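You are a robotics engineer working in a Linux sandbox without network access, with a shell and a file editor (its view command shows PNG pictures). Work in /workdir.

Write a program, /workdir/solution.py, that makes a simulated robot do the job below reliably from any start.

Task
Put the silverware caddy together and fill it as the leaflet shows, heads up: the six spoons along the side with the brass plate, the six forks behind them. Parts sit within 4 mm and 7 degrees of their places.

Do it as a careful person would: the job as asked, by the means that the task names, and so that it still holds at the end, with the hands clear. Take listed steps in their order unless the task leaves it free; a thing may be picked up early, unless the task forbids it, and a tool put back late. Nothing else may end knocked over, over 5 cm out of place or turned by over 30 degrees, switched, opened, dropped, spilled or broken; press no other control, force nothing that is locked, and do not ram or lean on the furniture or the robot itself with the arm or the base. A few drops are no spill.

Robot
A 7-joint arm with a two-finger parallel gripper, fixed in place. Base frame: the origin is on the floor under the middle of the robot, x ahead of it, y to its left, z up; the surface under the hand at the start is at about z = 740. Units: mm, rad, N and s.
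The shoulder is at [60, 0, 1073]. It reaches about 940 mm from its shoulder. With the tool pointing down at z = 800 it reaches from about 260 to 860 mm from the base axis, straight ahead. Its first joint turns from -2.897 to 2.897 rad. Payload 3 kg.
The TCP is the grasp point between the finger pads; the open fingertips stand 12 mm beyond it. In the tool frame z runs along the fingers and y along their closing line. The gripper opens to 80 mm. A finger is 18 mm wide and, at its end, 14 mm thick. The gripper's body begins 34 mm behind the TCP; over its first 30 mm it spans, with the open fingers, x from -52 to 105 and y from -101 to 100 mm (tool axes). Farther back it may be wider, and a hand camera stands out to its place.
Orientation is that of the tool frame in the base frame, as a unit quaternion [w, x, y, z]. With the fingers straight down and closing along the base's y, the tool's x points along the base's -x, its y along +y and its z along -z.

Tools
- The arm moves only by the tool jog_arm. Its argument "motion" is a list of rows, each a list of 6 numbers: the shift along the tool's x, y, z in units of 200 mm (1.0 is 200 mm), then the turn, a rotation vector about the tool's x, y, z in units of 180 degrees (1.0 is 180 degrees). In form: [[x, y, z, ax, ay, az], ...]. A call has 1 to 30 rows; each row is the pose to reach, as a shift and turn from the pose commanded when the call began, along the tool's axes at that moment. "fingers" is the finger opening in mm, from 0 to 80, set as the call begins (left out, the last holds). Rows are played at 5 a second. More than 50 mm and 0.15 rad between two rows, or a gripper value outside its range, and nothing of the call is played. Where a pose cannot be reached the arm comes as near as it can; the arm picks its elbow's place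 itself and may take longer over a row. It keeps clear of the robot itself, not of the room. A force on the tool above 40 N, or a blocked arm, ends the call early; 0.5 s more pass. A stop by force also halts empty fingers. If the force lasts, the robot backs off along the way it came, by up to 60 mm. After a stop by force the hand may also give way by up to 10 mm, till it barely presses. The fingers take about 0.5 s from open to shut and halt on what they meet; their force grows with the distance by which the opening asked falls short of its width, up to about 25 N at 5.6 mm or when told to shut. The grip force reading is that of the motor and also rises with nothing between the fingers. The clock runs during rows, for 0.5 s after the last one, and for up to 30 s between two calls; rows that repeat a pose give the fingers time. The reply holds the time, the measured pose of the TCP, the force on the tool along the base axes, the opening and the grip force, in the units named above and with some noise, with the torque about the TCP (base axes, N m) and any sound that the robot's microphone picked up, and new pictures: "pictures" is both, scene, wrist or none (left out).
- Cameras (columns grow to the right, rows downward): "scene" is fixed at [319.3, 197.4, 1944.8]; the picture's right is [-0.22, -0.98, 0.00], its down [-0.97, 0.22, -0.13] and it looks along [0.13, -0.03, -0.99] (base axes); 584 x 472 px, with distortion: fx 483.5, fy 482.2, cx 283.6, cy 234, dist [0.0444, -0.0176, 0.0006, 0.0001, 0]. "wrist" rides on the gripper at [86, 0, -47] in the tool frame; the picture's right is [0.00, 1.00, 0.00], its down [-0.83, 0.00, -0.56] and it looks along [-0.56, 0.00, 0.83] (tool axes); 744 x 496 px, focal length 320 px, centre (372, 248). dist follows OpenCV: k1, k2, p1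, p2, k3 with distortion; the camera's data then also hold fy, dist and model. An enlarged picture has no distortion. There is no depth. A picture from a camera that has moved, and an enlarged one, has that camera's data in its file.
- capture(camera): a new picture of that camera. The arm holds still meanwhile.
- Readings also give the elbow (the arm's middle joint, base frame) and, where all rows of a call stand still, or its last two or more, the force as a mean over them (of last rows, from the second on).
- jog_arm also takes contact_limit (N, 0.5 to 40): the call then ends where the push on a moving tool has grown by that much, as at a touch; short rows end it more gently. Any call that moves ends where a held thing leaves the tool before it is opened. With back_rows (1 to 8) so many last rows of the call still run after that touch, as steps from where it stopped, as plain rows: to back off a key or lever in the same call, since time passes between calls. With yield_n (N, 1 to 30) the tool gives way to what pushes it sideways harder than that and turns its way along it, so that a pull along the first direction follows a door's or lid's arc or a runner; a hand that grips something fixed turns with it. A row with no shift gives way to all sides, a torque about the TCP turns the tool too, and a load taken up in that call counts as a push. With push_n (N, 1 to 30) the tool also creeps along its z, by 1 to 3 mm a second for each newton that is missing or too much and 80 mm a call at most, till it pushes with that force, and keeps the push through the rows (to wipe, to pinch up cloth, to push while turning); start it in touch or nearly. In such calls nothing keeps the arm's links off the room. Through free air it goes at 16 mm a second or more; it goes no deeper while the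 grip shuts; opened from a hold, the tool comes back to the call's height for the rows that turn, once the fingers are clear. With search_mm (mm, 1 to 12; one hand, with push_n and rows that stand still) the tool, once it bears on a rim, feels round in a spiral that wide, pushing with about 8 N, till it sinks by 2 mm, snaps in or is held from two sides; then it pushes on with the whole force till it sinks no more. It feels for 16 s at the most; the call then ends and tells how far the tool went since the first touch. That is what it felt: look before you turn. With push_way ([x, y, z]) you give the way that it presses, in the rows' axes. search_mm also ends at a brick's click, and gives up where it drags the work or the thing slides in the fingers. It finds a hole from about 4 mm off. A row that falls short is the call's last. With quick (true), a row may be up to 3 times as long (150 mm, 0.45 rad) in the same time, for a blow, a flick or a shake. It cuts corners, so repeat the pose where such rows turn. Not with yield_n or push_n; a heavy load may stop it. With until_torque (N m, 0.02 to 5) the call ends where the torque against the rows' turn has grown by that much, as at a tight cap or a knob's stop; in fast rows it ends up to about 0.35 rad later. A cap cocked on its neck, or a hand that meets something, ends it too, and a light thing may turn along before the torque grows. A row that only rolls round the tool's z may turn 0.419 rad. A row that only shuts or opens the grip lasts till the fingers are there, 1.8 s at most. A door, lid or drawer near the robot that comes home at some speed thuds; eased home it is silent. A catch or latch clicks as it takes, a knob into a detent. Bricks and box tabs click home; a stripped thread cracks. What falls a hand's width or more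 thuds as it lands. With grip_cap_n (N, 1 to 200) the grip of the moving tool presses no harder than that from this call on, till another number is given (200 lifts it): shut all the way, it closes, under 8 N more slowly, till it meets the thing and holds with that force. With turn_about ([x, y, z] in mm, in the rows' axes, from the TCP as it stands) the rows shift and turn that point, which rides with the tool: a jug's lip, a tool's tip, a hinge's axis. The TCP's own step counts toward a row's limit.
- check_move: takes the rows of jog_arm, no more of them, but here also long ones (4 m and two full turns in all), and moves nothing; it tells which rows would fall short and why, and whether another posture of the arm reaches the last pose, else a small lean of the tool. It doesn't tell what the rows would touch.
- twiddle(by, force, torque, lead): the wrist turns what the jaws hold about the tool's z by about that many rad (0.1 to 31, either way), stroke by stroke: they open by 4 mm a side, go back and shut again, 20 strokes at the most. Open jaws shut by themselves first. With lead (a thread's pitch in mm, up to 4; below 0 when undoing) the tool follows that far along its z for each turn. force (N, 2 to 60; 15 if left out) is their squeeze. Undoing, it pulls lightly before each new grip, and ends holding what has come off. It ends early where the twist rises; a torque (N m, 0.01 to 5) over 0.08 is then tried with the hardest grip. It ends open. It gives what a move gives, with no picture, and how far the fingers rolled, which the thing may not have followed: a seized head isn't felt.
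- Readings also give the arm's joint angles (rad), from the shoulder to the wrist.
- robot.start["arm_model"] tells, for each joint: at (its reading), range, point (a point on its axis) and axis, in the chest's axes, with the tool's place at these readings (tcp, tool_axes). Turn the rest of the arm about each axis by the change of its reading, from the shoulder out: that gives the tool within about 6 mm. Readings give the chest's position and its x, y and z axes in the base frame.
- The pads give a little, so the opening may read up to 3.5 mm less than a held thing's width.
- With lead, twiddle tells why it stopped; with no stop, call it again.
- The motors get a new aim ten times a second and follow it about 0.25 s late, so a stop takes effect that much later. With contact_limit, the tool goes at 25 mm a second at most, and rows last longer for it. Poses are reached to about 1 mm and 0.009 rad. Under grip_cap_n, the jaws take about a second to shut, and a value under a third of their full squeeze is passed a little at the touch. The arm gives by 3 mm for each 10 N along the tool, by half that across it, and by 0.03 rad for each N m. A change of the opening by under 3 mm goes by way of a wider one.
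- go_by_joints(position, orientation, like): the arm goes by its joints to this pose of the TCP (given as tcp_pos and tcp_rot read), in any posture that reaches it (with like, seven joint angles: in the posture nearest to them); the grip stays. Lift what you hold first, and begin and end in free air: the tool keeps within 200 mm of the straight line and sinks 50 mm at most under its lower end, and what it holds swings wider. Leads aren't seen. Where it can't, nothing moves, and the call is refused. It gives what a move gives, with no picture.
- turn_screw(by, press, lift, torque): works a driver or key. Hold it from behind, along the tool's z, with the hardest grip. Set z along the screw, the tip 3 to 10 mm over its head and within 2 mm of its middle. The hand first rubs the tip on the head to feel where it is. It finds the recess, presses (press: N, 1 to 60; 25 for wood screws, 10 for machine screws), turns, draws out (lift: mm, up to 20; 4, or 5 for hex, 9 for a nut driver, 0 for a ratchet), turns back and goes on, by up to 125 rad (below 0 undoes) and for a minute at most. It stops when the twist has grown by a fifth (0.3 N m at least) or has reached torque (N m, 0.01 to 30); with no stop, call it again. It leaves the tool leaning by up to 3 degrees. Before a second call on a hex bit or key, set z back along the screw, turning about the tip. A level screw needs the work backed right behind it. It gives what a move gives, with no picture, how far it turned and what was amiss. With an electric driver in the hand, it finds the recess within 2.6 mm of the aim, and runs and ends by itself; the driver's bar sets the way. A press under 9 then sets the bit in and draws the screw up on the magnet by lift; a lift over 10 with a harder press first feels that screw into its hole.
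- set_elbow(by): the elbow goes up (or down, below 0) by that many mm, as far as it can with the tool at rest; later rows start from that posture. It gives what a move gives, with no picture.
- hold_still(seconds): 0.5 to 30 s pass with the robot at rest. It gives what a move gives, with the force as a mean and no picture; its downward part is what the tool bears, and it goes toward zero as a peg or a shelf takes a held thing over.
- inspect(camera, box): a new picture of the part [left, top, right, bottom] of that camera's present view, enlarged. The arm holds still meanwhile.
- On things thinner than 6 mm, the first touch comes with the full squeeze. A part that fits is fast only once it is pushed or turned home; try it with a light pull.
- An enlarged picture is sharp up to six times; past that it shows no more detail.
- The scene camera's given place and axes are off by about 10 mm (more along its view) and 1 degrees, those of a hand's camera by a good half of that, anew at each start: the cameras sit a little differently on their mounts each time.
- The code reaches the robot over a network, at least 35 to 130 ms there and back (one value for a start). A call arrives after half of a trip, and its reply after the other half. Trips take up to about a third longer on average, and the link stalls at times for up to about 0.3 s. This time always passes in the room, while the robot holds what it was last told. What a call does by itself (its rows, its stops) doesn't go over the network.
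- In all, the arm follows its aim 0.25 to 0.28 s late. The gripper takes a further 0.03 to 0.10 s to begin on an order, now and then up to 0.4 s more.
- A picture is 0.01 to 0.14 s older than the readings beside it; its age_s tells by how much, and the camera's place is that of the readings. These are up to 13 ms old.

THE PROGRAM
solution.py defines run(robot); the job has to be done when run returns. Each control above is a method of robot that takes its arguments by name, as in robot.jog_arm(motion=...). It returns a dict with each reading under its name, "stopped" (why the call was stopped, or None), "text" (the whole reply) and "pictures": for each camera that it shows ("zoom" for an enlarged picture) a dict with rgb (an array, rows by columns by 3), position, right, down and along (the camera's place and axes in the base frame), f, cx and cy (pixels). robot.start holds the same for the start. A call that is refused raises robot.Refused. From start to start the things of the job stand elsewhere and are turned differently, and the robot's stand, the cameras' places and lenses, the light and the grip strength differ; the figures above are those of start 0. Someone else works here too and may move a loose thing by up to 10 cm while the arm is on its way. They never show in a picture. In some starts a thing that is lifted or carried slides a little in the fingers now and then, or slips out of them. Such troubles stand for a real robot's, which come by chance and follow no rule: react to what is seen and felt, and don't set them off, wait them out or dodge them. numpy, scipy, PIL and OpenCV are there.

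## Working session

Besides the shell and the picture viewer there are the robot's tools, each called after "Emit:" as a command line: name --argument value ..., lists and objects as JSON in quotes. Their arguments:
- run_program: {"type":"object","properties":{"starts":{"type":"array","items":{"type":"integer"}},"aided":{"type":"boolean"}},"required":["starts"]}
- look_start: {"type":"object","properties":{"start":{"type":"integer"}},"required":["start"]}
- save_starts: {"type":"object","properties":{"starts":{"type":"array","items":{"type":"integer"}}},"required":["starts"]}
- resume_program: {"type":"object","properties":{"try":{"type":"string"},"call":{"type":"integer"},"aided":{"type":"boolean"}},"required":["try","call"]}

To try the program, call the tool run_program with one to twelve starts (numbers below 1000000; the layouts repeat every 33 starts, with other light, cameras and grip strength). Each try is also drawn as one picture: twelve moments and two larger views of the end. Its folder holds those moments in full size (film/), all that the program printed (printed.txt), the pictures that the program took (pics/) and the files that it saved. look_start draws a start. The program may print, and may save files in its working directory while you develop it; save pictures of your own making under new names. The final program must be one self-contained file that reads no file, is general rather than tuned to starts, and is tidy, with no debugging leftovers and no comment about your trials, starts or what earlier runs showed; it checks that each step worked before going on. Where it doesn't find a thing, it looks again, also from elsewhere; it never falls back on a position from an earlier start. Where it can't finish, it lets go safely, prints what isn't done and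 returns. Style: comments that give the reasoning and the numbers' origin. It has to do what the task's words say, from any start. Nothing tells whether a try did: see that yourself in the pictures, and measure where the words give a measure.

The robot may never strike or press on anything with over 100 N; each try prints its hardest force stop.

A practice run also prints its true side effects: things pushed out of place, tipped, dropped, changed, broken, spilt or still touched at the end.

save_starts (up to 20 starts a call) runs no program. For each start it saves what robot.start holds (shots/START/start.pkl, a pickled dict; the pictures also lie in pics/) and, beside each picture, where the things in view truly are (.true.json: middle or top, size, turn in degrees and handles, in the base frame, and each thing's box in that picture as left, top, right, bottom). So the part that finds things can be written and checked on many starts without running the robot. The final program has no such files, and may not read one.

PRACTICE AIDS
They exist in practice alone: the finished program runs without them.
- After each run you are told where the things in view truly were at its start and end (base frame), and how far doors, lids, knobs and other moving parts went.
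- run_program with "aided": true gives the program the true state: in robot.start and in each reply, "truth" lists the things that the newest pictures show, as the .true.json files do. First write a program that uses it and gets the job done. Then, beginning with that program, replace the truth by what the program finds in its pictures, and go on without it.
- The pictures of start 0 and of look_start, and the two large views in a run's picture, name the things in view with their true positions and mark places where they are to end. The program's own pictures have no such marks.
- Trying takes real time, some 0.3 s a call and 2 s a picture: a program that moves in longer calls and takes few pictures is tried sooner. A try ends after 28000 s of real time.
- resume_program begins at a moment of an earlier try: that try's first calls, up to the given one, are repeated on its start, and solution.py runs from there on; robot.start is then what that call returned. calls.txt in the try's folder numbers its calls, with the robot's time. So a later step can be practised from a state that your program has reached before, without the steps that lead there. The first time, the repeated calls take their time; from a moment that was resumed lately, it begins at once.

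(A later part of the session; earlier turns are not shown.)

```bash
cd /workdir; cat src/c_arm.py src/d_job.py
```

```text
# ---------------------------------------------------------------- the arm

def tool_pose(point, yaw, lean=0.0):
    """The fingers down at the point, the camera looking toward the yaw.

    With a lean the fingertips point that way too, by so many degrees.
    """
    return shift(*point) @ turn(z=yaw) @ turn(y=180 - lean)


def yaw_of(pose):
    return heading(pose[:3, 1]) - 90


def is_level(pose):
    """Whether the fingers point more sideways than down."""
    return pose[2, 2] > -0.6


def raised(pose, height):
    return shift(z=height) @ pose


def between(start, goal, stride):
    """Poses along the straight way to the goal, within a row's 50 mm and 0.15 rad."""
    way, spin = goal[:3, 3] - start[:3, 3], rotation_vector(inverse(start) @ goal)
    count = int(max(norm(way) / stride, norm(spin) / min(8.0, stride))) + 1
    return [shift(*way * part) @ start @ turn(*spin * part) for part in np.arange(1, count + 1) / count]


class Arm:
    """Moves the tool to poses in the base frame.

    Rows count from the pose last commanded, which the robot does not report,
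    so it is kept here as the aim.
    """

    # From the robot's arm model: the wrist's centre lies 207 mm behind the TCP
    # and 88 mm off the tool's axis, and at most 719 mm from the shoulder.
    WRIST_BEHIND, WRIST_ASIDE, STRETCH = 207.0, 88.0, 719.0
    # The hand's turn from the line out from the shoulder. The last joint allows
    # -119 to 209 degrees, and the elbow swings aside for some 20 more.
    SWIVEL = (-112.0, 230.0)

    def __init__(self, robot):
        self.robot = robot
        self.reading = robot.start
        self.aim = self.pose
        self.shoulder = np.add(robot.start["chest position"], robot.start["arm_model"]["point"][1])

    @property
    def pose(self):
        w, x, y, z = self.reading["tcp_rot"]
        pose = shift(*self.reading["tcp_pos"])
        pose[:3, :3] = Rotation.from_quat([x, y, z, w]).as_matrix()
        return pose

    @property
    def opening(self):
        return self.reading["width"]

    def bearing(self, point):
        return heading(point - self.shoulder)

    def radius(self, point):
        return norm((point - self.shoulder)[:2])

    def around(self, bearing, radius, height):
        return np.append((self.shoulder + radius * direction(bearing))[:2], height)

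    def swivel(self, pose):
        """The hand's turn from the line out from the shoulder, cut where the last joint cannot go."""
        middle = 0 if is_level(pose) else np.mean(self.SWIVEL)
        return wrap(yaw_of(pose) - self.bearing(pose[:3, 3]) - middle) + middle

    def offline(self, pose):
        """How far to the side the axis of a level hand passes the shoulder."""
        return abs(carry(inverse(pose), self.shoulder)[1])

    def slack(self, pose):
        """How much farther than this pose the arm could stretch."""
        x, y, z = carry(inverse(pose), self.shoulder)
        return self.STRETCH - np.hypot(z + self.WRIST_BEHIND, np.hypot(x, y) - self.WRIST_ASIDE)

    def reaches(self, pose, slack=10.0):
        if is_level(pose):
            # Joint 5 ends 16 degrees short of a half turn, so no posture
            # serves if the hand's axis passes within 110 mm of the shoulder.
            return self.slack(pose) > slack and self.offline(pose) > 200
        # Leaning outward by over 22 degrees, the wrist comes straight unless the arm is stretched out.
        straight = pose[:3, 2] @ direction(self.bearing(pose[:3, 3])) > np.sin(np.radians(22)) and self.slack(pose) > 50
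        return (self.slack(pose) > slack and self.radius(pose[:3, 3]) > 240 and not straight
                and self.SWIVEL[0] < self.swivel(pose) < self.SWIVEL[1])

    def sweep(self, start, goal, stride=45.0):
        """Poses round the shoulder to the goal, the hand turning the way its last joint allows."""
        if is_level(start) != is_level(goal):
            # The wrist only comes level while the fingers point across the arm.
            across = np.clip(self.swivel(start if is_level(start) else goal), -90, 90)
            point = (start[:3, 3] + goal[:3, 3]) / 2
            halfway = tool_pose(point, self.bearing(point) + across, -45)
            return self.arc(start, halfway, stride) + self.arc(halfway, goal, stride)
        return self.arc(start, goal, stride)

    def arc(self, start, goal, stride):
        def polar(pose):
            point = pose[:3, 3]
            return np.array([self.bearing(point), self.radius(point), point[2], self.swivel(pose)])

        first, change = polar(start), polar(goal) - polar(start)
        change[0] = wrap(change[0])
        tilts = [turn(z=-yaw_of(pose)) @ placed_at(pose, np.zeros(3)) for pose in (start, goal)]
        tilting = rotation_vector(inverse(tilts[0]) @ tilts[1])
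        length = norm([np.radians(change[0]) * max(first[1], first[1] + change[1]), *change[1:3]])
        count = int(max(length / stride, (abs(change[0] + change[3]) + norm(tilting)) / 8)) + 1
        poses = []
        for part in np.arange(1, count + 1) / count:
            bearing, radius, height, swivel = first + change * part
            poses.append(shift(*self.around(bearing, radius, height)) @ turn(z=bearing + swivel)
                         @ tilts[0] @ turn(*tilting * part))
        return poses

    def play(self, poses, picture=False, **options):
        """Go through the poses; gives why the robot stopped early, or None."""
        for first in range(0, len(poses), 30):
            chunk = poses[first:first + 30]
            steps = [inverse(self.aim) @ pose for pose in chunk]
            rows = [[*map(float, step[:3, 3] / 200), *map(float, rotation_vector(step) / 180)] for step in steps]
            if picture and first + 30 >= len(poses):
                options["pictures"] = "wrist"
            self.reading = self.robot.jog_arm(motion=rows, **options)
            if self.reading["stopped"]:
                self.aim = self.pose
                return self.reading["stopped"]
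            self.aim = chunk[-1]
        return None

    def follow(self, poses, **options):
        """Go through the poses, where nothing should be in the way."""
        stopped = self.play(poses, **options)
        if stopped:
            raise Trouble(f"the move was {stopped.split(';')[0]}")
        miss = inverse(self.aim) @ self.pose
        # The arm lags a fast move by up to 3 mm; much more means that it could not follow.
        if norm(miss[:3, 3]) > 15 or norm(rotation_vector(miss)) > 4:
            self.aim = self.pose
            raise Trouble("the arm fell short of its aim")
        # A stop leaves the aim known only roughly, and the miss tells by how
        # much. But each move also lands some 0.5 mm off at random, so only
        # half of the miss is believed at a time.
        self.aim = self.aim @ twist(np.append(miss[:3, 3], rotation_vector(miss)) / 2)

    def raise_elbow(self):
        """Bring the elbow back up if it has swung aside; rows leave it wherever it has got to."""
        wrist = carry(self.aim, [0, 0, -self.WRIST_BEHIND])
        if abs((self.reading["elbow"] - self.shoulder) @ direction(self.bearing(wrist) + 90)) > 70:
            self.reading = self.robot.set_elbow(by=200.0)

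    def move(self, goal, stride=40.0, **options):
        self.follow(between(self.aim, goal, stride), **options)

    def touch(self, goal, force=3.0, stride=2.0):
        """Creep toward the goal; gives whether something was met on the way.

        A stop takes effect 0.25 s late and the arm yields 0.3 mm to the
        newton, so 2 mm a row adds some 8 N to the force asked for.
        """
        stopped = self.play(between(self.aim, goal, stride), contact_limit=force)
        if stopped and "left the tool" in stopped:
            raise Trouble("the part slipped out of the fingers")
        return bool(stopped)

    def feel_for_hole(self):
        """Let the robot press the held part on a rim and feel round until it sinks."""
        self.play([self.aim] * 5, push_n=8.0, search_mm=4.0, push_way=[float(part) for part in -self.aim[2, :3]])
        self.aim = self.pose

    def settle(self, goal, tolerance=0.5, point=(0, 0, 0)):
        """Go to the goal over again until a point that rides on the tool is where the goal has it."""
        for _ in range(5):
            self.move(goal, stride=8.0)
            miss = carry(goal, point) - carry(self.pose, point)
            if norm(miss[:2]) < tolerance and abs(miss[2]) < 2 * tolerance:
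                break

    def fingers(self, opening):
        """Open or shut the fingers and wait for them; gives the opening then read."""
        self.follow([self.aim] * 3, fingers=float(opening))
        return self.opening


# ---------------------------------------------------------------- knowing where things are

FIRST_TABLE_HEIGHT = 740.0      # as the robot's data give it; felt exactly later


class Bench:
    """The arm, its camera, and what is known of the things on the table."""

    def __init__(self, robot):
        self.arm = Arm(robot)
        self.mount = NOMINAL_MOUNT
        self.table = FIRST_TABLE_HEIGHT
        self.base = None
        self.loose = []         # things lying about
        self.holders = []
        self.vacated = []       # poses of a lying piece on table that has been cleared
        self.staged = None      # a piece that stands in the caddy on its way to its place
        self.fitted = []        # the places of the caddy that have their part
        self.held = None        # the part in the hand, with its pose in the tool frame

    # ------------------------------------------------------------ things

    def caddy(self):
        """The base and what has been put on it."""
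        if self.base is None:
            return []
        seats = [(place[0], seat_of(place)) for place in self.fitted] + [self.staged] * bool(self.staged)
        return [self.base] + [Thing(kind, self.base.pose @ seat) for kind, seat in seats]

    def things(self):
        return self.caddy() + self.loose + self.holders

    def load(self):
        """The held part in the base frame, as a list of one or none."""
        return [Thing(self.held.kind, self.arm.pose @ self.held.pose)] if self.held else []

    def obstacles(self, but=None):
        return np.vstack([np.zeros((0, 3))] + [thing.points for thing in self.things() if thing is not but])

    # ------------------------------------------------------------ travelling

    def travel(self, goal, opening=None, **options):
        """Go up, across and down to the goal, no higher than it takes to pass 20 mm clear of everything."""
        arm = self.arm
        boxes = hand_boxes(arm.opening if opening is None else opening)
        if self.held:
            lumps = [carry(self.held.pose, solid.corners) for solid in self.held.shape.solids]
            boxes = np.concatenate([boxes, [(lump.min(0), lump.max(0)) for lump in lumps]])
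        points = self.obstacles()
        start = arm.aim
        for height in np.arange(0, 300, 15) + max(start[2, 3], goal[2, 3]):
            first, last = (self.within_reach(raised(pose, height - pose[2, 3])) for pose in (start, goal))
            if min(gap(boxes, pose, points) for pose in [first] + arm.sweep(first, last, 20.0)) > 20:
                break
        else:
            raise Trouble("there is no clear way for the hand")
        # The arm cuts corners unless a row is repeated there.
        poses = between(start, first, 40) + [first] if height > start[2, 3] + 1 else []
        poses += [self.within_reach(pose) for pose in arm.sweep(first, last, 38.0)]
        if norm(last[:3, 3] - goal[:3, 3]) > 1:
            poses += [last] + between(last, goal, 40)
        if opening is not None:
            options["fingers"] = float(opening)
        arm.follow(poses + [goal] * 2, **options)

    def within_reach(self, pose):
        """The pose, drawn toward the shoulder as far as the arm's length demands."""
        inward = shift(*-2 * direction(self.arm.bearing(pose[:3, 3])))
        while self.arm.slack(pose) < 9 and self.arm.radius(pose[:3, 3]) > 300:
            pose = inward @ pose
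        return pose

    # ------------------------------------------------------------ looking

    def last_view(self):
        """The picture that came with the last move."""
        return View(self.arm.reading["pictures"]["wrist"], self.arm.pose, self.arm.opening, self.mount, self.table)

    def look(self):
        self.arm.follow([self.arm.aim], picture=True)
        return self.last_view()

    def look_at(self, point, height=240.0, yaw=None, slant=14.0, lean=-8.0):
        """A picture of the point from that height over it, the line of sight so far off the vertical.

        The fingers hide what lies more than 49 degrees off the tool's axis
        and the picture ends at -4, so slant less lean should be near 22.
        """
        yaw = self.arm.bearing(point) if yaw is None else yaw
        eye = point + height * (UP - np.tan(np.radians(slant)) * direction(yaw))
        pose = self.within_reach(tool_pose(eye, yaw, lean) @ shift(*-self.mount[:3, 3]))
        close = 260 - self.arm.radius(pose[:3, 3])
        pose = shift(*max(close, 0) * direction(self.arm.bearing(point))) @ pose
        pose = raised(pose, self.headroom(pose))
        self.travel(self.within_reach(pose), opening=None if self.held else 80, picture=True)
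        return self.last_view()

    def headroom(self, pose):
        """How far the open hand has to be raised from this pose to be well clear."""
        boxes, points = hand_boxes(80), self.obstacles()
        return next((rise for rise in range(0, 200, 10) if gap(boxes, raised(pose, rise), points) > 25), 200)

    def take_in(self, view):
        """Bring the loose things up to date from a picture; gives those that it shows whole."""
        caddy = self.caddy()
        ends = find_ends(view, caddy) if self.missing("end") else []
        tall = caddy + ends
        rails = find_long_part(view, "rail", tall) if self.missing("rail") else []
        found = [thing for thing in ends + rails + find_cutlery(view, tall)
                 if not any(thing.overlaps(part) for part in caddy[1:])]
        kept = []
        for old in self.loose:
            twins = [new for new in found if new.overlaps(old)]
            others = [thing for thing in tall if not thing.overlaps(old)]
            in_sight = view.distance(old, others) < np.inf
            gone = in_sight and agreement([view], old, others)[0] < 0.4
            # A measure from nearer stands for as long as it matches the picture.
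            if not gone and all(new.distance > 1.3 * old.distance for new in twins):
                found = [new for new in found if new not in twins]
                kept.append(old)
        self.loose = kept + found
        return [thing for thing in found if thing.distance < np.inf]

    def missing(self, kind):
        """How many parts of a kind the caddy still lacks."""
        return sum(place[0] == kind and place not in self.fitted for place in PLACES)

    def find_again(self, thing):
        """Measure a loose thing afresh; it may have been moved by up to 10 cm."""
        def alike(other):
            return other.kind == thing.kind or {other.kind, thing.kind} == set(CUTLERY)

        for farther in (0, 0, 100, 0):
            point, yaw = thing.middle, self.arm.bearing(thing.middle)
            thing.distance = np.inf
            if thing.kind == "end" and thing.pose[2, 2] > 0.5:
                # A standing end is seen best from its flat side.
                yaw += wrap(heading(thing.pose[:3, 1]) - yaw, 180)
                view = self.look_at(point, 200.0 + farther, yaw, 36, 12)
            else:
                view = self.look_at(point, (340.0 if thing.kind == "rail" else 230.0) + farther, yaw, 20, -3)
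            whole = self.take_in(view)
            near = [other for other in self.loose if alike(other) and norm(other.middle - point) < 130]
            if near:
                thing = min(near, key=lambda other: norm(other.middle - point))
                if thing in whole and norm(thing.middle - point) < 40:
                    return thing
        self.loose = [other for other in self.loose if other is not thing]
        raise Trouble(f"the {thing.kind} is not where it was")

    def search(self, kind):
        """The loose things of a kind, after looking over the table for as many as are needed to go on."""
        def known():
            return [thing for thing in self.loose if thing.kind == kind]

        bearing, radius = self.arm.bearing(self.base.middle), self.arm.radius(self.base.middle)
        spots = [self.arm.around(bearing + turned, radius + farther, self.table) for turned, farther in
                 ((0, -140), (30, -40), (-30, -40), (48, 60), (-48, 60), (15, 80), (-15, 80), (35, -200), (-35, -200))]
        while spots and not known():
            self.take_in(self.look_at(spots.pop(0), 340.0))
        if not known() and kind in CUTLERY:
            for piece in [thing for thing in self.loose if thing.kind in CUTLERY and thing.distance > 300]:
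                self.take_in(self.look_at(piece.middle, 200.0))
        if not known():
            raise Trouble(f"no loose {kind} is to be seen")
        return known()

    # ------------------------------------------------------------ the base and the camera

    def find_base(self):
        """Sweep the camera round from where the hand starts until the whole base is in a picture."""
        start = self.arm.bearing(self.arm.pose[:3, 3])
        for radius in (600, 480, 720):
            for turned in (0, 30, -30, 60, -60):
                view = self.look_at(self.arm.around(start + turned, radius, self.table), 390.0, slant=16)
                for base in find_long_part(view, "base", doubt=12):
                    if view.shows(base.points).mean() > 0.9 and agreement([view], base)[0] > 0.8:
                        point = np.append(base.pose[:2, 3], self.table + BASE_HEIGHT)
                        return Thing("base", shift(*point) @ turn(z=heading(base.pose[:3, 0])))
        raise Trouble("the base is not to be seen")

    def calibrate(self):
        """Find the base, its brass side, the table's height and the camera's true place on the hand."""
        self.base = self.find_base()
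        point = self.base.pose[:3, 3]
        yaw = self.arm.bearing(point) + wrap(heading(self.base.pose[:3, 1]) - self.arm.bearing(point), 180)
        # Turning, leaning and shifting the hand aside between the pictures
        # sets an error of the camera's place apart from one of the base's.
        left, right = np.clip([yaw + 75, yaw - 75], *self.arm.bearing(point) + np.array([-100, 100]))
        sights = [(-130, 270, left, 22, 0), (0, 260, yaw, 10, -14), (130, 270, right, 22, 0),
                  (-110, 250, yaw, 20, -4), (90, 230, yaw, 40, 12)]
        views = [self.look_at(point + aside * direction(way + 90), height, way, slant, lean)
                 for aside, height, way, slant, lean in sights]
        bases = find_long_part(views[1], "base", doubt=18)
        if not bases:
            raise Trouble("the base is not where it was")
        point = np.append(bases[0].pose[:2, 3], point[2])
        base = Thing("base", shift(*point) @ turn(z=heading(bases[0].pose[:3, 0])))
        views[1].mount = inverse(views[1].tool) @ base.pose @ inverse(bases[0].pose) @ views[1].camera
        for view in views:
            view.mount = views[1].mount
        share, _ = fit(views, base, (20, 20, 0, 0, 0, 3), reaches=(14, 10, 8, 6, 4, 3, 2, 2),
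                       mount_freedom=(10, 10, 10, 1, 1, 1))
        least = min(agreement([view], base)[0] for view in views)
        print("calib", round(share, 2), round(least, 2), base.pose[:3, 3], heading(base.pose[:3, 0]))  #DBG
        if share < 0.75 or least < 0.55:
            raise Trouble("the pictures of the base do not agree")
        self.base, self.mount = base, views[0].mount
        self.turn_to_brass(views[-1])
        self.feel_table()

    def turn_to_brass(self, view):
        """Turn the base's frame so that the brass plate is on its side of -y."""
        def brass(view):
            facing = self.base.pose @ turn(z=180 * (carry(inverse(self.base.pose), view.camera[:3, 3])[1] > 0))
            yellow = [np.median(np.log(view.colours(view.project(carry(facing, [
                (side * x, -62, z) for x in stretch for side in (-1, 1) for z in (-16, -13, -10)]))) + BLACK_LEVEL) @ WOOD)
                for stretch in (range(4, 44, 4), range(64, 104, 4))]
            print("brass", yellow)  #DBG
            # The plate is 100 mm long; the slate beside it gives the colour to compare with.
            return facing if yellow[0] - yellow[1] > 0.25 else None

        point, yaw = self.base.pose[:3, 3], yaw_of(view.tool)
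        pose = brass(view)
        for turned in (180, 0, 180):
            if pose is None:
                swivel = np.clip(wrap(yaw + turned - self.arm.bearing(point) - 45) + 45, -95, 185)
                pose = brass(self.look_at(point, 190.0, self.arm.bearing(point) + swivel, 38, 0))
        if pose is None:
            raise Trouble("the brass plate is not to be seen")
        self.base.pose = pose

    def feel_table(self):
        """Touch the middle of the base; pictures alone give heights only to a few mm."""
        above = tool_pose(self.base.pose[:3, 3] + (FINGERTIP + 12) * UP, self.arm.bearing(self.base.middle))
        self.travel(raised(above, 20), opening=0)
        self.arm.move(above)
        if not self.arm.touch(raised(above, -24)):
            raise Trouble("the base was not felt where it was seen")
        error = self.arm.pose[2, 3] - FINGERTIP - self.base.pose[2, 3]
        print("table", error)  #DBG
        self.arm.move(raised(above, 30))
        self.table += error
        self.base.pose = raised(self.base.pose, error)
        self.mount = shift(z=-error) @ self.mount
```

```bash
cd /workdir; cat src/e_hands.py src/f_job.py
```

```text
# ---------------------------------------------------------------- handling

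EMPTY = 1.2     # fingers that read less hold nothing; the thinnest grip, on a fork's head, reads 3


def low_grip(x, yaw, lean=0.0):
    """The tool's pose for a part lying along x on a table at z = 0.

    With their lowest corner 2.5 mm over the table, the fingers still have half their pads on the part.
    """
    angle = np.radians(lean)
    return tool_pose([x, 0, 2.5 + FINGERTIP * np.cos(angle) + 9 * abs(np.sin(angle))], yaw, lean)


class Hands(Bench):
    """Taking, carrying and letting go, the same for every kind of part."""

    def __init__(self, robot):
        super().__init__(robot)
        self.taken = None       # the held part as it was before it was lifted

    def room(self, poses, opening, but=None):
        """The hand's least distance from other things at these poses; -inf if one is out of reach."""
        if not all(self.arm.reaches(pose) for pose in poses):
            return -np.inf
        boxes, points = hand_boxes(opening), self.obstacles(but)
        return min(gap(boxes, pose, points) for pose in poses)

    def grasp(self, thing, grip, opening, width):
        """Take a thing of that width; the grip is the tool's pose in the thing's frame."""
        arm = self.arm
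        goal = thing.pose @ grip
        over = thing.points[:, 2].max() + FINGERTIP + 6 - goal[2, 3]
        self.travel(raised(goal, over + 20), opening, picture=thing in self.loose)
        if thing in self.loose and not self.still_there(thing):
            # A fresh measure tells whether it was moved or only hard to make out.
            again = self.find_again(thing)
            if norm(again.middle - thing.middle) > 2.5 or angle_between(again.pose[:3, 0], thing.pose[:3, 0]) % 177 > 3:
                raise Trouble(f"the {thing.kind} has been moved")
            thing = again
            self.travel(raised(goal, over + 20), opening)
        arm.settle(raised(goal, over), 0.7)
        if arm.touch(goal, stride=3.0):
            if arm.pose[2, 3] > goal[2, 3] + 2:
                raise Trouble(f"the fingers met something on their way round the {thing.kind}")
            # Fingertips that bear on the table jam as they shut.
            arm.move(raised(arm.pose, 1.5))
        read = arm.fingers(0)
        print("grasp", thing.kind, read, carry(inverse(arm.pose), goal[:3, 3]))  #DBG
        # The pads give, so the opening reads up to 3.5 mm too little.
        if not width - 4.5 < read < width + 2.5:
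            raise Trouble(f"the fingers shut to {read:.0f} mm, not on a {thing.kind}")
        # The pads centre the thing and turn it square to them.
        x, _, z = carry(inverse(arm.pose), goal[:3, 3])
        self.held, self.taken = Thing(thing.kind, shift(x, 0, z) @ inverse(grip)), thing
        self.loose = [other for other in self.loose if other is not thing]

    def still_there(self, thing):
        """Whether the picture just taken shows the thing where it was measured."""
        seen = Thing(thing.kind, thing.pose)
        share, count = fit([self.last_view()], seen, (1.5, 1.5, 0, 0, 0, 0.5), others=self.caddy(),
                           reaches=(6, 4, 3, 2), close=thing.kind in CUTLERY)
        print("last look", thing.kind, share, count, seen.middle - thing.middle)  #DBG
        return share > (0.6 if thing.kind in CUTLERY else 0.75) and norm(seen.middle - thing.middle) < 3

    def release(self, back=30.0, wider=8.0):
        """Open the fingers a little and draw them back."""
        self.held = None
        self.arm.fingers(min(self.arm.opening + wider, 80))
        self.arm.move(self.within_reach(self.arm.aim @ shift(z=-back)), stride=15.0)

    def set_down(self, pose):
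        """Lower the held part to this pose on the table and let go."""
        goal = pose @ inverse(self.held.pose)
        self.travel(raised(goal, 30))
        self.arm.touch(raised(goal, -0.5), stride=3.0)
        thing = Thing(self.held.kind, self.arm.pose @ self.held.pose)
        self.loose.append(thing)
        self.release()
        return thing

    def measure_held(self):
        """Correct, from the picture just taken, where the held part sits in the hand.

        Between the pads it can slide, and swing about their closing line.
        Their give and a head's curve allow a little of the rest.
        """
        view, kind, caddy = self.last_view(), self.held.kind, self.caddy()
        before = view.tool @ self.held.pose

        def attempt(slide, swing, reaches):
            thing = Thing(kind, shift(z=-slide) @ view.tool @ turn(y=swing) @ self.held.pose)
            fit([view], thing, (2, 0.6, 4, 2, 4, 0.5), view.tool, caddy, reaches, close=True)
            # Edges that run along the pads match whatever the slide, so the others get half the say.
            _, rate, offsets, found = measure_edges(view, thing, caddy, 2.5, close=True)
            hits, telling = found & (abs(offsets) < 1.5), 1 - (rate @ view.tool[:3, 1] / norm(rate)) ** 2
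            share = (hits.mean() + hits @ telling / telling.sum()) / 2 if len(hits) > 20 else 0.0
            return share - norm(thing.middle - carry(before, thing.shape.middle)) / 200, thing

        tries = [attempt(0, 0, reaches) for reaches in ((4, 3, 2), (12, 8, 5, 3, 2))]
        # A part in its expected place scores 0.65 to 0.95; below that the search is widened.
        for enough, slides, swings in ((0.7, range(4, 21, 4), [0]),
                                       (0.6, range(0, 31, 6), [-30, -21, -12, -5, 5, 12, 21, 30])):
            if max(share for share, _ in tries) < enough:
                tries += [attempt(slide, swing, (8, 5, 3, 2)) for slide in slides for swing in swings]
        share, thing = max(tries, key=lambda pair: pair[0])
        change = inverse(view.tool) @ thing.pose @ inverse(self.held.pose)
        print("held", kind, len(tries), share, change[:3, 3], rotation_vector(change), carry(change, self.held.pose[:3, 3]) - self.held.pose[:3, 3])  #DBG
        if share < 0.5:
            return
        if kind not in CUTLERY:
            # Flat pads on flat faces leave no other freedom, and the grip
            # itself is better known than this measure's 3 mm or 2 degrees.
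            motion = np.append(change[:3, 3], rotation_vector(change)) * [1, 0, 1, 0, 1, 0]
            change = twist(motion * (abs(motion) > [2.5, 0, 2.5, 0, 1.5, 0]).any())
        self.held.pose = change @ self.held.pose

    def insert(self, seat, depth, short=lambda: -5.0, aside=(0, 0, 0)):
        """Carry the held part over its seat on the base and lower it by the depth of its joint, less so many mm.

        It is measured on the way, so far aside that no hole's rim is taken for its outline.
        """
        def seated():
            return self.base.pose @ seat @ inverse(self.held.pose)

        for _ in range(3):
            self.travel(shift(*aside) @ raised(seated(), depth + 22), picture=True)
            self.measure_held()
            self.arm.move(raised(seated(), depth + 18), stride=20.0)
            if self.press_home(seated(), depth, short()):
                return
            self.arm.move(raised(self.arm.aim, seated()[2, 3] + depth + 22 - self.arm.aim[2, 3]), stride=10.0)
        raise Trouble(f"the {self.held.kind} does not go into its seat")

    def press_home(self, goal, depth, short):
        """Lower the tool to the goal, feeling for the way in if the part lands on a rim; gives whether it got there."""
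        def home():
            return arm.pose[2, 3] - goal[2, 3] < (max(short + 2.5, 7) if short > 0 else 2.5)

        arm = self.arm
        arm.settle(raised(goal, depth + 4), 0.6, self.held.pose[:3, 3])
        # 7 N slides a part down a chamfer and does not yet drag the base.
        arm.touch(raised(goal, short), 7.0, 2.0 if depth < 20 else 3.0)
        print("stop", self.held.kind, short, arm.pose[:3, 3] - goal[:3, 3], arm.reading["torque"])  #DBG
        if not home():
            arm.feel_for_hole()
            print("search", arm.pose[:3, 3] - goal[:3, 3])  #DBG
        if arm.opening < EMPTY:
            raise Trouble(f"the {self.held.kind} slipped out of the fingers")
        return home()


# ---------------------------------------------------------------- the job

SOCKET_TO_RAIL = SOCKET_DEPTH + SHOULDER_HEIGHT + RAIL_THICKNESS

# A head is taken by its flat faces this far from the handle's end, which keeps
# the gripper's body 5 mm over the tips of the others. There the faces lean
# toward the hollow side by so many degrees, and are so far apart.
HEAD_HEIGHT = {"fork": 167.0, "spoon": 165.0}
HEAD_SLOPE = {"fork": 11.3, "spoon": 3.1}
HEAD_THICKNESS = {"fork": 3.2, "spoon": 7.5}


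def head_grips(kind):
    """The tool's two poses on the head of a standing piece, in the piece's frame."""
    return [shift(0, 0.5, HEAD_HEIGHT[kind]) @ turn(x=HEAD_SLOPE[kind]) @ tool_pose([0, 0, 0], yaw) for yaw in (0, 180)]


def handle_grip(along, yaw=180, lean=0.0):
    """The tool's pose on the handle of a lying piece, in the piece's frame; at 180 the camera is over the head."""
    return inverse(LYING) @ low_grip(along, yaw, lean)


class Job(Hands):
    """The steps of the leaflet."""

    def __init__(self, robot):
        super().__init__(robot)
        self.hole = None        # the place where each piece of cutlery is first stood up

    def fetch(self, place, awkward=lambda thing: False):
        """Choose a loose part for the place, the handiest and nearest, and measure it afresh."""
        kind, point = place[0], carry(self.base.pose, seat_of(place)[:3, 3])
        while True:
            things = self.search(kind)
            thing = self.find_again(min(things, key=lambda thing: (awkward(thing), norm(thing.middle - point))))
            # From afar a fork may have passed for a spoon.
            if thing.kind == kind:
                return thing

    def choose(self, thing, place, grips, opening, penalty=lambda grip: 0.0):
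        """The grip, and the way round in its seat, that leave the hand the most room at both ends of the trip."""
        def merit(option):
            grip, seat = option
            poses = [thing.pose @ grip, self.base.pose @ seat @ grip]
            room = self.room(poses + [raised(pose, 50) for pose in poses], opening, thing)
            # More than 5 mm of room is no better; then the hand should turn little.
            return min(room, 5) - penalty(grip) - sum(abs(self.arm.swivel(pose) - 20) for pose in poses) / 500

        best = max(itertools.product(grips, [seat_of(place) @ turn(z=way) for way in (0, 180)]), key=merit)
        print("choose", merit(best), best[0][:3, 3], self.arm.swivel(thing.pose @ best[0]), self.arm.swivel(self.base.pose @ best[1] @ best[0]))  #DBG
        if merit(best) < -3:
            raise Trouble(f"there is no room for the hand at the {thing.kind}")
        return best

    def fit_end(self, place):
        end = self.fetch(place)
        # 90 mm up the tree, its tip stays 5 mm short of the gripper's body.
        grip, seat = self.choose(end, place, [tool_pose([0, 0, 90], yaw) for yaw in (0, 180)], 40)
        self.grasp(end, grip, 40, 12)
        self.holders.append(Thing("holder", end.pose))
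        self.arm.move(raised(self.arm.aim, TENON + 12), stride=6.0)
        self.insert(seat, TENON)
        self.release(50)
        self.confirm(place)

    def fit_rail(self, place):
        rail = self.fetch(place)
        # Off the middle the hand keeps clear of the ends, but the rail's weight then twists at the grip.
        grips = [low_grip(x, yaw) for x in range(-99, 100, 11) for yaw in (0, 180)]
        grip, seat = self.choose(rail, place, grips, 42, lambda grip: abs(grip[0, 3]) / 50)
        self.grasp(rail, grip, 42, 30)
        self.vacated.append(rail)
        self.arm.move(raised(self.arm.aim, 30), stride=10.0)
        self.insert(seat, PEG_TOP - SHOULDER_HEIGHT)
        self.release(50)
        self.confirm(place)

    def confirm(self, place):
        """See that a part is in its place."""
        thing = Thing(place[0], self.base.pose @ seat_of(place))
        view = self.look_at(thing.middle, 260.0, None, 28, 0)
        before = thing.pose  #DBG
        share, count = fit([view], thing, (1, 1, 0, 0, 0, 0.3), others=self.caddy(), reaches=(3, 2))
        print("confirm", place, share, count, (thing.pose - before)[:3, 3])  #DBG
        if share < 0.5:
            raise Trouble(f"the {thing.kind} is not to be seen in its place")
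        self.fitted.append(place)

    # ------------------------------------------------------------ cutlery

    def staging(self, kind, hole, grip):
        """How well a level hand can stand a piece in this hole, and the piece's pose on the base for that.

        The hand comes from the piece's hollow side, so turning the piece in
        its hole chooses the hand's direction.
        """
        def merit(seat):
            goal = self.base.pose @ seat @ grip
            room = self.room([raised(goal, height) for height in (10, 50, SOCKET_TO_RAIL + 15)], 24)
            return min(room, 8) + min(self.arm.offline(goal), 350) / 50

        seat = max((seat_of((kind, *hole[1:])) @ turn(z=angle) for angle in range(0, 360, 8)), key=merit)
        return merit(seat), seat

    def choose_hole(self):
        """The corner hole that suits a level hand best; of equals, the nearest."""
        def merit(hole):
            radius = self.arm.radius(carry(self.base.pose, seat_of(hole)[:3, 3]))
            return self.staging(hole[0], hole, handle_grip(90))[0] - radius / 100

        return max((place for place in PLACES if place[0] in CUTLERY and abs(place[1]) == max(HOLES_X)), key=merit)

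    def lifting_grip(self, piece, but=None):
        """The grip with which a lying piece can be stood up, or None if it lies out of reach for that.

        The fingers have to stay above the rail, so they go on the top of the
        handle; and the camera has to end up on top, so it is over the head.
        """
        for along, lean in ((90, 10), (90, 0), (85, 0)):
            pose = piece.pose @ handle_grip(along, lean=lean)
            if self.room([pose, raised(pose, 40)], 24, but or piece) > 1:
                return handle_grip(along, lean=lean)
        return None

    def bring_near(self, piece):
        """Lay a piece down on a place that has been cleared, where the hand can take it up properly.

        Leaning, and nearer to the handle's end, the hand reaches farther.
        The camera would touch the table at a lean of 22 degrees.
        """
        def ease(grip, pose):
            return min(self.room([pose @ grip, raised(pose @ grip, 40)], 24, piece), 2.5)

        options = itertools.product((80, 50, 20), (0, 180), (0, 10, 20, -15, -30))
        grips = sorted(((2 * ease(handle_grip(*option), piece.pose) - abs(option[2]) / 30 + option[0] / 60, option)
                        for option in options), reverse=True)
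        spots = []
        for old in self.vacated:
            along = heading(old.pose[:3, 0 if old.kind == "rail" else 2])
            for way in (along, along + 180):
                end = np.append(old.middle[:2], self.table + HANDLE_RADIUS) - 95 * direction(way)
                spots.append(Thing(piece.kind, lying_pose(end, way)))
        spots.sort(key=lambda spot: norm(spot.middle - piece.middle) + angle_between(spot.pose[:3, 2], piece.pose[:3, 2]))
        outline, points = np.array([[piece.shape.low, piece.shape.high]]), self.obstacles(piece)
        spots = [spot for spot in spots if gap(outline, spot.pose, points) > 10 and self.lifting_grip(spot, piece) is not None]
        for (_, option), spot in itertools.product(grips, spots):
            grip = handle_grip(*option)
            if ease(grip, piece.pose) > 0 and ease(grip, spot.pose) > 2:
                print("bring near", piece.middle, "to", spot.middle, option)  #DBG
                self.grasp(piece, grip, 24, 2 * HANDLE_RADIUS)
                self.arm.move(raised(self.arm.aim, 25), stride=10.0)
                return self.find_again(self.set_down(spot.pose))
        raise Trouble(f"the {piece.kind} cannot be brought within reach")

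    def stand_up(self, place):
        """Take a lying piece by its handle and stand it in the hole that serves for this."""
        kind = place[0]
        piece = self.fetch(place, lambda thing: self.lifting_grip(thing) is None)
        if self.lifting_grip(piece) is None:
            piece = self.bring_near(piece)
        grip = self.lifting_grip(piece)
        if grip is None:
            raise Trouble(f"there is no room for the hand at the {kind}")
        merit, seat = self.staging(kind, self.hole, grip)
        print("stand", kind, piece.middle, grip[:3, 3], merit, heading(seat[:3, 0]))  #DBG
        self.arm.raise_elbow()
        self.grasp(piece, grip, 24, 2 * HANDLE_RADIUS)
        self.vacated.append(piece)
        self.arm.move(raised(self.arm.aim, 25), stride=10.0)
        # The fingers stop 5 mm over the rail, with the handle's end well inside its socket.
        self.insert(seat, SOCKET_TO_RAIL, lambda: max(93 - carry(inverse(self.held.pose), [0, 0, 6])[2], 1),
                    -70 * (self.base.pose @ seat)[:3, 1])
        self.staged = kind, seat
        self.release(40)

    def move_over(self, place):
        """Take the piece that was stood up by its head, and set it in its place facing the brass."""
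        arm, piece, seat = self.arm, self.caddy()[-1], seat_of(place)

        def merit(grip):
            poses = [piece.pose @ grip, self.base.pose @ seat @ grip]
            return min(min(arm.swivel(pose) - arm.SWIVEL[0], arm.SWIVEL[1] - arm.swivel(pose)) for pose in poses)

        grip = max(head_grips(piece.kind), key=merit)
        self.grasp(piece, grip, 34, HEAD_THICKNESS[piece.kind] + 2)
        print("pinch", merit(grip), arm.reading["contact_force"], arm.reading["torque"], np.degrees(arm.reading["joint angles"]).round())  #DBG
        self.staged = None
        arm.move(raised(arm.aim, SOCKET_TO_RAIL + 22), stride=8.0)
        self.lower_into(seat)
        self.fitted.append(place)
        self.release(45, 14)

    def lower_into(self, seat):
        """Lower a piece that hangs by its head, measuring it midway between two holes on the row's empty side."""
        self.insert(seat, SOCKET_TO_RAIL, lambda: 1.0, 22 * np.sign(self.hole[1]) * self.base.pose[:3, 0])

    # ------------------------------------------------------------ the whole

    def to_do(self):
        """The places that lack their part, in the order in which they get it.

        Each row is filled toward the hole where pieces are stood up, so that
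        the hand finds that corner free; the hole itself has to come last.
        """
        places = [place for place in PLACES if place not in self.fitted]
        if self.hole and all(place[0] in CUTLERY for place in places):
            places.sort(key=lambda place: (place == self.hole, place[0] != "fork", -abs(place[1] - self.hole[1])))
        return places

    def step(self):
        """Do the next thing that the state of the caddy calls for."""
        place = self.to_do()[0]
        if self.base is None:
            self.calibrate()
        elif place[0] == "end":
            self.fit_end(place)
        elif place[0] == "rail":
            self.fit_rail(place)
        elif self.hole is None:
            self.hole = self.choose_hole()
        elif self.staged:
            self.move_over(place)
        else:
            self.stand_up(place)

    def recover(self):
        """After any trouble, get back to an empty hand in free air."""
        arm = self.arm
        arm.play([arm.aim] * 2)
        if self.held and arm.opening < EMPTY:
            # It has fallen; under the hand is the place to look first.
            kind, point = self.held.kind, np.append(arm.pose[:2, 3], self.table)
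            self.held = None
            self.loose.append(Thing(kind, shift(*point) @ (LYING if kind in CUTLERY else np.eye(4))))
        if not self.held:
            self.release(40)
        elif self.held.kind in CUTLERY and self.taken.pose[2, 2] > 0.5:
            seat = inverse(self.base.pose) @ self.taken.pose
            self.lower_into(seat)
            self.staged = self.held.kind, seat
            self.release(45, 14)
        else:
            arm.move(self.within_reach(raised(arm.aim, 25)), stride=8.0)
            self.holders = [holder for holder in self.holders if norm(holder.pose[:3, 3] - self.taken.pose[:3, 3]) > 30]
            self.set_down(self.taken.pose)

    def work(self):
        """Take step after step; a step that fails is tried afresh, till eight in a row have failed."""
        failures, troubled = 0, False
        while self.to_do() and failures < 8:
            done = len(self.fitted)
            try:
                if troubled:
                    self.recover()
                troubled = False
                self.step()
            except (Trouble, self.arm.robot.Refused) as trouble:
                print(f"Trouble: {trouble}.")
                self.debug_trouble()  #DBG
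                failures, troubled = failures + 1, True
            if len(self.fitted) > done:
                failures = 0
                self.debug_fitted()  #DBG
```

```bash
cd /workdir; cat dev/build.sh dev/main.py dev/wrap.py dev/off.py dev/show.py dev/rep.sh; ls dev runs | head -150
```

```text
#!/bin/bash
# dev/build.sh [experiment.py]  : dev build;  dev/build.sh final : the clean program
cd /workdir
if [ "$1" = final ]; then cat src/*.py | grep -v '#DBG' > solution.py
else cat src/*.py dev/wrap.py ${1:-dev/main.py} > solution.py; fi
python3 -m py_compile solution.py && wc -l solution.py; rm -rf __pycache__
def _trouble(self):
    try:
        self.arm.play([self.arm.aim], picture=True); self.last_view()
        k = self.held.kind if self.held else self.to_do()[0][0]
        print('   truth', truth_near(self.arm.robot, k, self.arm.pose[:3, 3], 250), 'tcp', self.arm.pose[:3, 3])
    except Exception: print(traceback.format_exc())
def _fitted(self):
    t = self.caddy()[-1]
    print('FITTED', self.fitted[-1], truth_near(self.arm.robot, t.kind, t.middle, 25), t.middle, heading(self.base.pose[:3, 0]), 'real %.0f cpu %.0f' % (_time.time() - _t0, _time.process_time()))
Job.debug_trouble = _trouble; Job.debug_fitted = _fitted
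def run(robot):
    global _t0; _t0 = _time.time()
    robot = Proxy(robot); b = Job(robot); _state.update(job=b, spy='truth' in robot.start)
    try:
        b.work()
        builtins.print('left:', b.to_do(), 't', _state['t'])
        for yw in (-30, 0, 30): b.look_at(carry(b.base.pose, [0, 0, 100]), 220., b.arm.bearing(b.base.middle) + yw, 40, 12)
    except Exception: print(traceback.format_exc()); builtins.print('EXC')


# ======== dev wrapper ========
import pickle, builtins, os, traceback, time as _time
np.set_printoptions(precision=2, suppress=True, linewidth=200)
_out = open('out.txt', 'w'); _state = {'n': 0, 't': 0}
def print(*a, **k):
    builtins.print('[%d %.0fs]' % (_state['n'], _state['t']), *[round(float(x), 2) if isinstance(x, (float, np.floating)) else x for x in a], file=_out, flush=True)
class Proxy:
    def __init__(s, robot): s._r = robot; s.start = robot.start; s.Refused = robot.Refused; s.log = open('calls.log', 'w'); s.truth = None
    def __getattr__(s, name):
        f = getattr(s._r, name)
        def call(**kw):
            job = _state.get('job'); spy = job is not None and _state.get('spy') and job.held and name == 'jog_arm' and 'fingers' not in kw and len(kw['motion']) > 2
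            if spy: kw['pictures'] = 'wrist'
            r = f(**kw); _state['n'] += 1; _state['t'] = r.get('time', _state['t'])
            if 'truth' in r: s.truth = r['truth']
            builtins.print(_state['n'], name, len(kw.get('motion', [])), {k: v for k, v in kw.items() if k != 'motion'}, '->', r.get('time'), r.get('tcp_pos'), r.get('tcp_rot'), 'F', r.get('mean force', r.get('contact_force')), 'T', r.get('torque'), 'w', r.get('width'), r.get('grip_force'), (r.get('stopped') or '')[:70], {k: v for k, v in r.items() if k not in _KNOWN} or '', file=s.log, flush=True)
            if spy and 'truth' in r:
                w, x, y, z = r['tcp_rot']; T = shift(*r['tcp_pos']); T[:3, :3] = Rotation.from_quat([x, y, z, w]).as_matrix(); t = Thing(job.held.kind, T @ job.held.pose)
                L = sorted(truth_near(s, t.kind, t.middle, 300), key=lambda e: norm(e[1] - t.middle))
                if L: print('   spy', t.kind, 'off', (T[:3, :3].T @ (L[0][1] - t.middle)).round(0), 'tilt', L[0][3], round(angle_between(t.pose[:3, 2], UP)), 'yaw', L[0][2], round(heading(t.pose[:3, 0])), 'w', r['width'])
            return r
        return call
_KNOWN={'stopped','text','time','tcp_pos','tcp_rot','contact_force','mean force','torque','width','grip_force','joint angles','elbow',"joints allow a turn about the tool's z of",'chest position','chest axes','pictures','truth'}
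_view = Bench.last_view
def _logged_view(self):
    v = _view(self); picture = self.arm.reading['pictures']['wrist']
    os.makedirs('views', exist_ok=True)
    pickle.dump(dict(picture={k: picture[k] for k in ('f', 'cx', 'cy')}, png=cv2.imencode('.png', np.asarray(picture['rgb'])[..., ::-1])[1], tool=v.tool, opening=self.arm.opening, mount=self.mount, table=self.table, ncaddy=len(self.caddy()),
                     things=[(t.kind, t.pose) for t in self.things()], load=[(t.kind, t.pose) for t in self.load()], truth=self.arm.robot.truth), open('views/%04d.pkl' % _state['n'], 'wb'))
    return v
Bench.last_view = _logged_view
def _pack(x):
    if isinstance(x, Thing): return ('THING', dict(x.__dict__))
    if isinstance(x, list): return [_pack(y) for y in x]
    return x
def _unpack(x):
    if isinstance(x, tuple) and x and isinstance(x[0], str) and x[0] == 'THING':
        t = Thing.__new__(Thing); t.__dict__.update(x[1]); return t
    if isinstance(x, list): return [_unpack(y) for y in x]
    return x
def checkpoint(job):
    os.makedirs('state', exist_ok=True)
    d = {k: _pack(v) for k, v in job.__dict__.items() if k != 'arm'}
    pickle.dump((d, job.arm.aim, job.arm.shoulder, _state['n'], job.arm.robot.start['pictures']['wrist']), open('state/%04d.pkl' % _state['n'], 'wb')); print('checkpoint')
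def restore(cls, robot, path):
    d, aim, shoulder, n, pic = pickle.load(open(path, 'rb'))
    robot.start = dict(robot.start); robot.start.setdefault('arm_model', {'point': [0, [60, 0, 0]]}); robot.start['pictures'] = {'wrist': pic}
    job = cls(robot); job.__dict__.update({k: _unpack(v) for k, v in d.items()}); job.arm.aim = aim; job.arm.shoulder = shoulder; _state['n'] = n
    return job
def truth_near(robot, name, point, radius=120):
    t = robot.truth or []; t = t['things'] if isinstance(t, dict) else t
    return [(x['name'].split()[-1], x['centre'], x['yaw'], x['tilt']) for x in t if name in x['name'] and norm(np.array(x['centre']) - point) < radius]
# offline helpers: loads the source parts into one namespace
import glob,pickle,sys,time
import numpy as np
for f in sorted(glob.glob('/workdir/src/*.py')): exec(compile(open(f).read(),f,'exec'))
np.set_printoptions(precision=2,suppress=True,linewidth=170)
def tpose(r):
    w,x,y,z=r['tcp_rot']; T=shift(*r['tcp_pos']); T[:3,:3]=Rotation.from_quat([x,y,z,w]).as_matrix(); return T
def loadlog(run): return pickle.load(open(f'/workdir/runs/{run}/log.pkl','rb'))
def wviews(L,mount=None): return [View(r['pictures']['wrist'],tpose(r),r['width'],NOMINAL_MOUNT if mount is None else mount,740) for r in L if 'tcp_pos' in r and 'wrist' in r.get('pictures',{})]
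def alltruth(L):
    d={}
    for r in L:
        t=r.get('truth',[]); t=t['things'] if isinstance(t,dict) else t
        for x in t: d[(x['name'],tuple(x['centre']))]=x
    return list(d.values())
def draw(view,things,scale=1,label=None):
    im=cv2.resize(np.clip(view.rgb,0,255).astype(np.uint8),None,fx=scale,fy=scale,interpolation=cv2.INTER_CUBIC)
    for t in things:
        P=[contour(view,s,t.pose)[0] for s in t.shape.solids]+[carry(t.pose,t.shape.rims[:,0])]
        col={'fork':(0,255,255),'spoon':(255,0,255)}.get(t.kind,(255,255,0))
        for p in view.project(np.vstack(P)):
            if abs(p).max()<3000: cv2.circle(im,tuple(int(round(v*16)) for v in (p+.5)*scale-.5),8,col,-1,cv2.LINE_AA,4)
    if label: cv2.putText(im,label,(4,14),0,.5,(0,255,0),1)
    return im
def sheet(ims,cols,name='/workdir/dev/m.png',scale=1):
    h=max(i.shape[0] for i in ims); w=max(i.shape[1] for i in ims)
    W=np.zeros((h*((len(ims)+cols-1)//cols),w*cols,3),np.uint8)
    for k,i in enumerate(ims): W[(k//cols)*h:(k//cols)*h+i.shape[0],(k%cols)*w:(k%cols)*w+i.shape[1]]=i
    cv2.imwrite(name,cv2.resize(W,None,fx=scale,fy=scale,interpolation=cv2.INTER_AREA)[...,::-1])
def loadview(run,n):
    d=pickle.load(open(f'/workdir/runs/{run}/views/{int(n):04d}.pkl','rb'))
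    v=View(dict(d['picture'],rgb=cv2.imdecode(d['png'],1)[...,::-1]),d['tool'],d['opening'],d['mount'],d['table'])
    v.opening=d["opening"]; v.ncaddy=d.get("ncaddy",5); v.things=[Thing(*t) for t in d["things"]]; v.load=[Thing(*t) for t in d['load']]; v.truth=d['truth']; v.n=int(n); return v
def viewlist(run): return sorted(int(f[-8:-4]) for f in glob.glob(f'/workdir/runs/{run}/views/*.pkl'))
# show.py run cols scale n1 n2 ... (prefix n with ~ for no overlay)
exec(open('/workdir/dev/off.py').read())
run=sys.argv[1]; ims=[]
for a in sys.argv[4:]:
    if ':' in a: run,a=a.split(':')
    v=loadview(run,a.lstrip('~')); ims.append(draw(v,[] if a[0]=='~' else v.things+v.load,label=run+' '+a))
sheet(ims,int(sys.argv[2]),scale=float(sys.argv[3]))
#!/bin/bash
# dev/rep.sh 023 : troubles and slides of a batch
cd /workdir
for d in $(ls -d runs/$1_start* | sort -t t -k3 -n); do echo "== $d $(grep -c FITTED $d/out.txt) fitted, $(grep -c search $d/out.txt) searches, $(grep FITTED $d/out.txt | tail -1 | grep -o 'real.*')"
grep -A1 "Trouble\|Traceback" $d/out.txt | grep -v '^--' | cut -c1-${2:-200} | head -${3:-12}
grep held $d/out.txt | python3 -c "
import sys,re
for l in sys.stdin:
    m=re.search(r'held (\w+) (\d+) (\S+) .*\[(.*?)\]$',l.strip()); v=[float(x) for x in m[4].split()]
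    if max(map(abs,v))>4.5 or float(m[3])<0.6: print('    ',l.strip()[:130])
" | head -8
done
dev:
build.sh
cues.pkl
e1.py
e10.py
e2.py
e3.py
e4.py
e5.py
e6.py
e7.py
e8.py
e9.py
lay.py
list.py
m.png
m1.png
m2.py
m3.py
main.py
meas.py
mont.py
mounts.pkl
off.py
rep.sh
scenes.png
show.py
sim.py
src_pinch
t1.py
t10.py
t11.py
t12.py
t13.py
t14.py
t15.py
t16.py
t17.py
t18.py
t19.py
t2.py
t20.py
t21.py
t3.py
t4.py
t5.py
t6.py
t7.py
t8.py
t9.py
wrap.py
x1.py
x2.py
x3.py
x4.py
xlib.py

runs:
002_start1
003_start0
004_start0
005_start0
006_start0
007_start0
007_start11
007_start41
007_start6
007_start7
007_start9
008_start0
009_start0
009_start11
009_start2
010_start0
010_start11
010_start6
011_start0
012_start0
012_start33
013_start1
013_start4
014_start1
014_start11
014_start2
015_start1
015_start3
016_start1
016_start3
017_start1
018_start1
019_start1
019_start11
019_start2
020_start1
020_start11
020_start2
021_start1
021_start11
021_start2
021_start6
022_start0
022_start11
022_start3
022_start6
023_start33
023_start34
023_start35
023_start36
023_start37
023_start38
023_start39
023_start40
023_start41
023_start42
023_start43
023_start44
```

```bash
cd /workdir; ls runs/023_start44 runs/023_start44/pics | head -40; ls pics start0/pics shots | head -60; ls runs/002_start1 runs/003_start0 runs/003_start0/pics | head -60
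```

```text
runs/023_start44:
calls.log
calls.txt
film
film.png
out.txt
pics
printed.txt
solution.py
views

runs/023_start44/pics:
000_scene.json
000_scene.png
000_wrist.json
000_wrist.png
001_wrist.json
001_wrist.png
002_wrist.json
002_wrist.png
004_wrist.json
004_wrist.png
005_wrist.json
005_wrist.png
007_wrist.json
007_wrist.png
008_wrist.json
008_wrist.png
010_wrist.json
010_wrist.png
011_wrist.json
011_wrist.png
013_wrist.json
013_wrist.png
020_wrist.json
020_wrist.png
022_wrist.json
022_wrist.png
023_wrist.json
023_wrist.png
pics:

shots:
0
1
10
11
2
3
4
5
6
7
8
9

start0/pics:
000_scene.json
000_scene.png
000_wrist.json
000_wrist.png
runs/002_start1:
pics

runs/003_start0:
calls.txt
film.png
log.pkl
pics
printed.txt
solution.py

runs/003_start0/pics:
001_wrist.png
003_wrist.png
004_wrist.png
008_wrist.png
```

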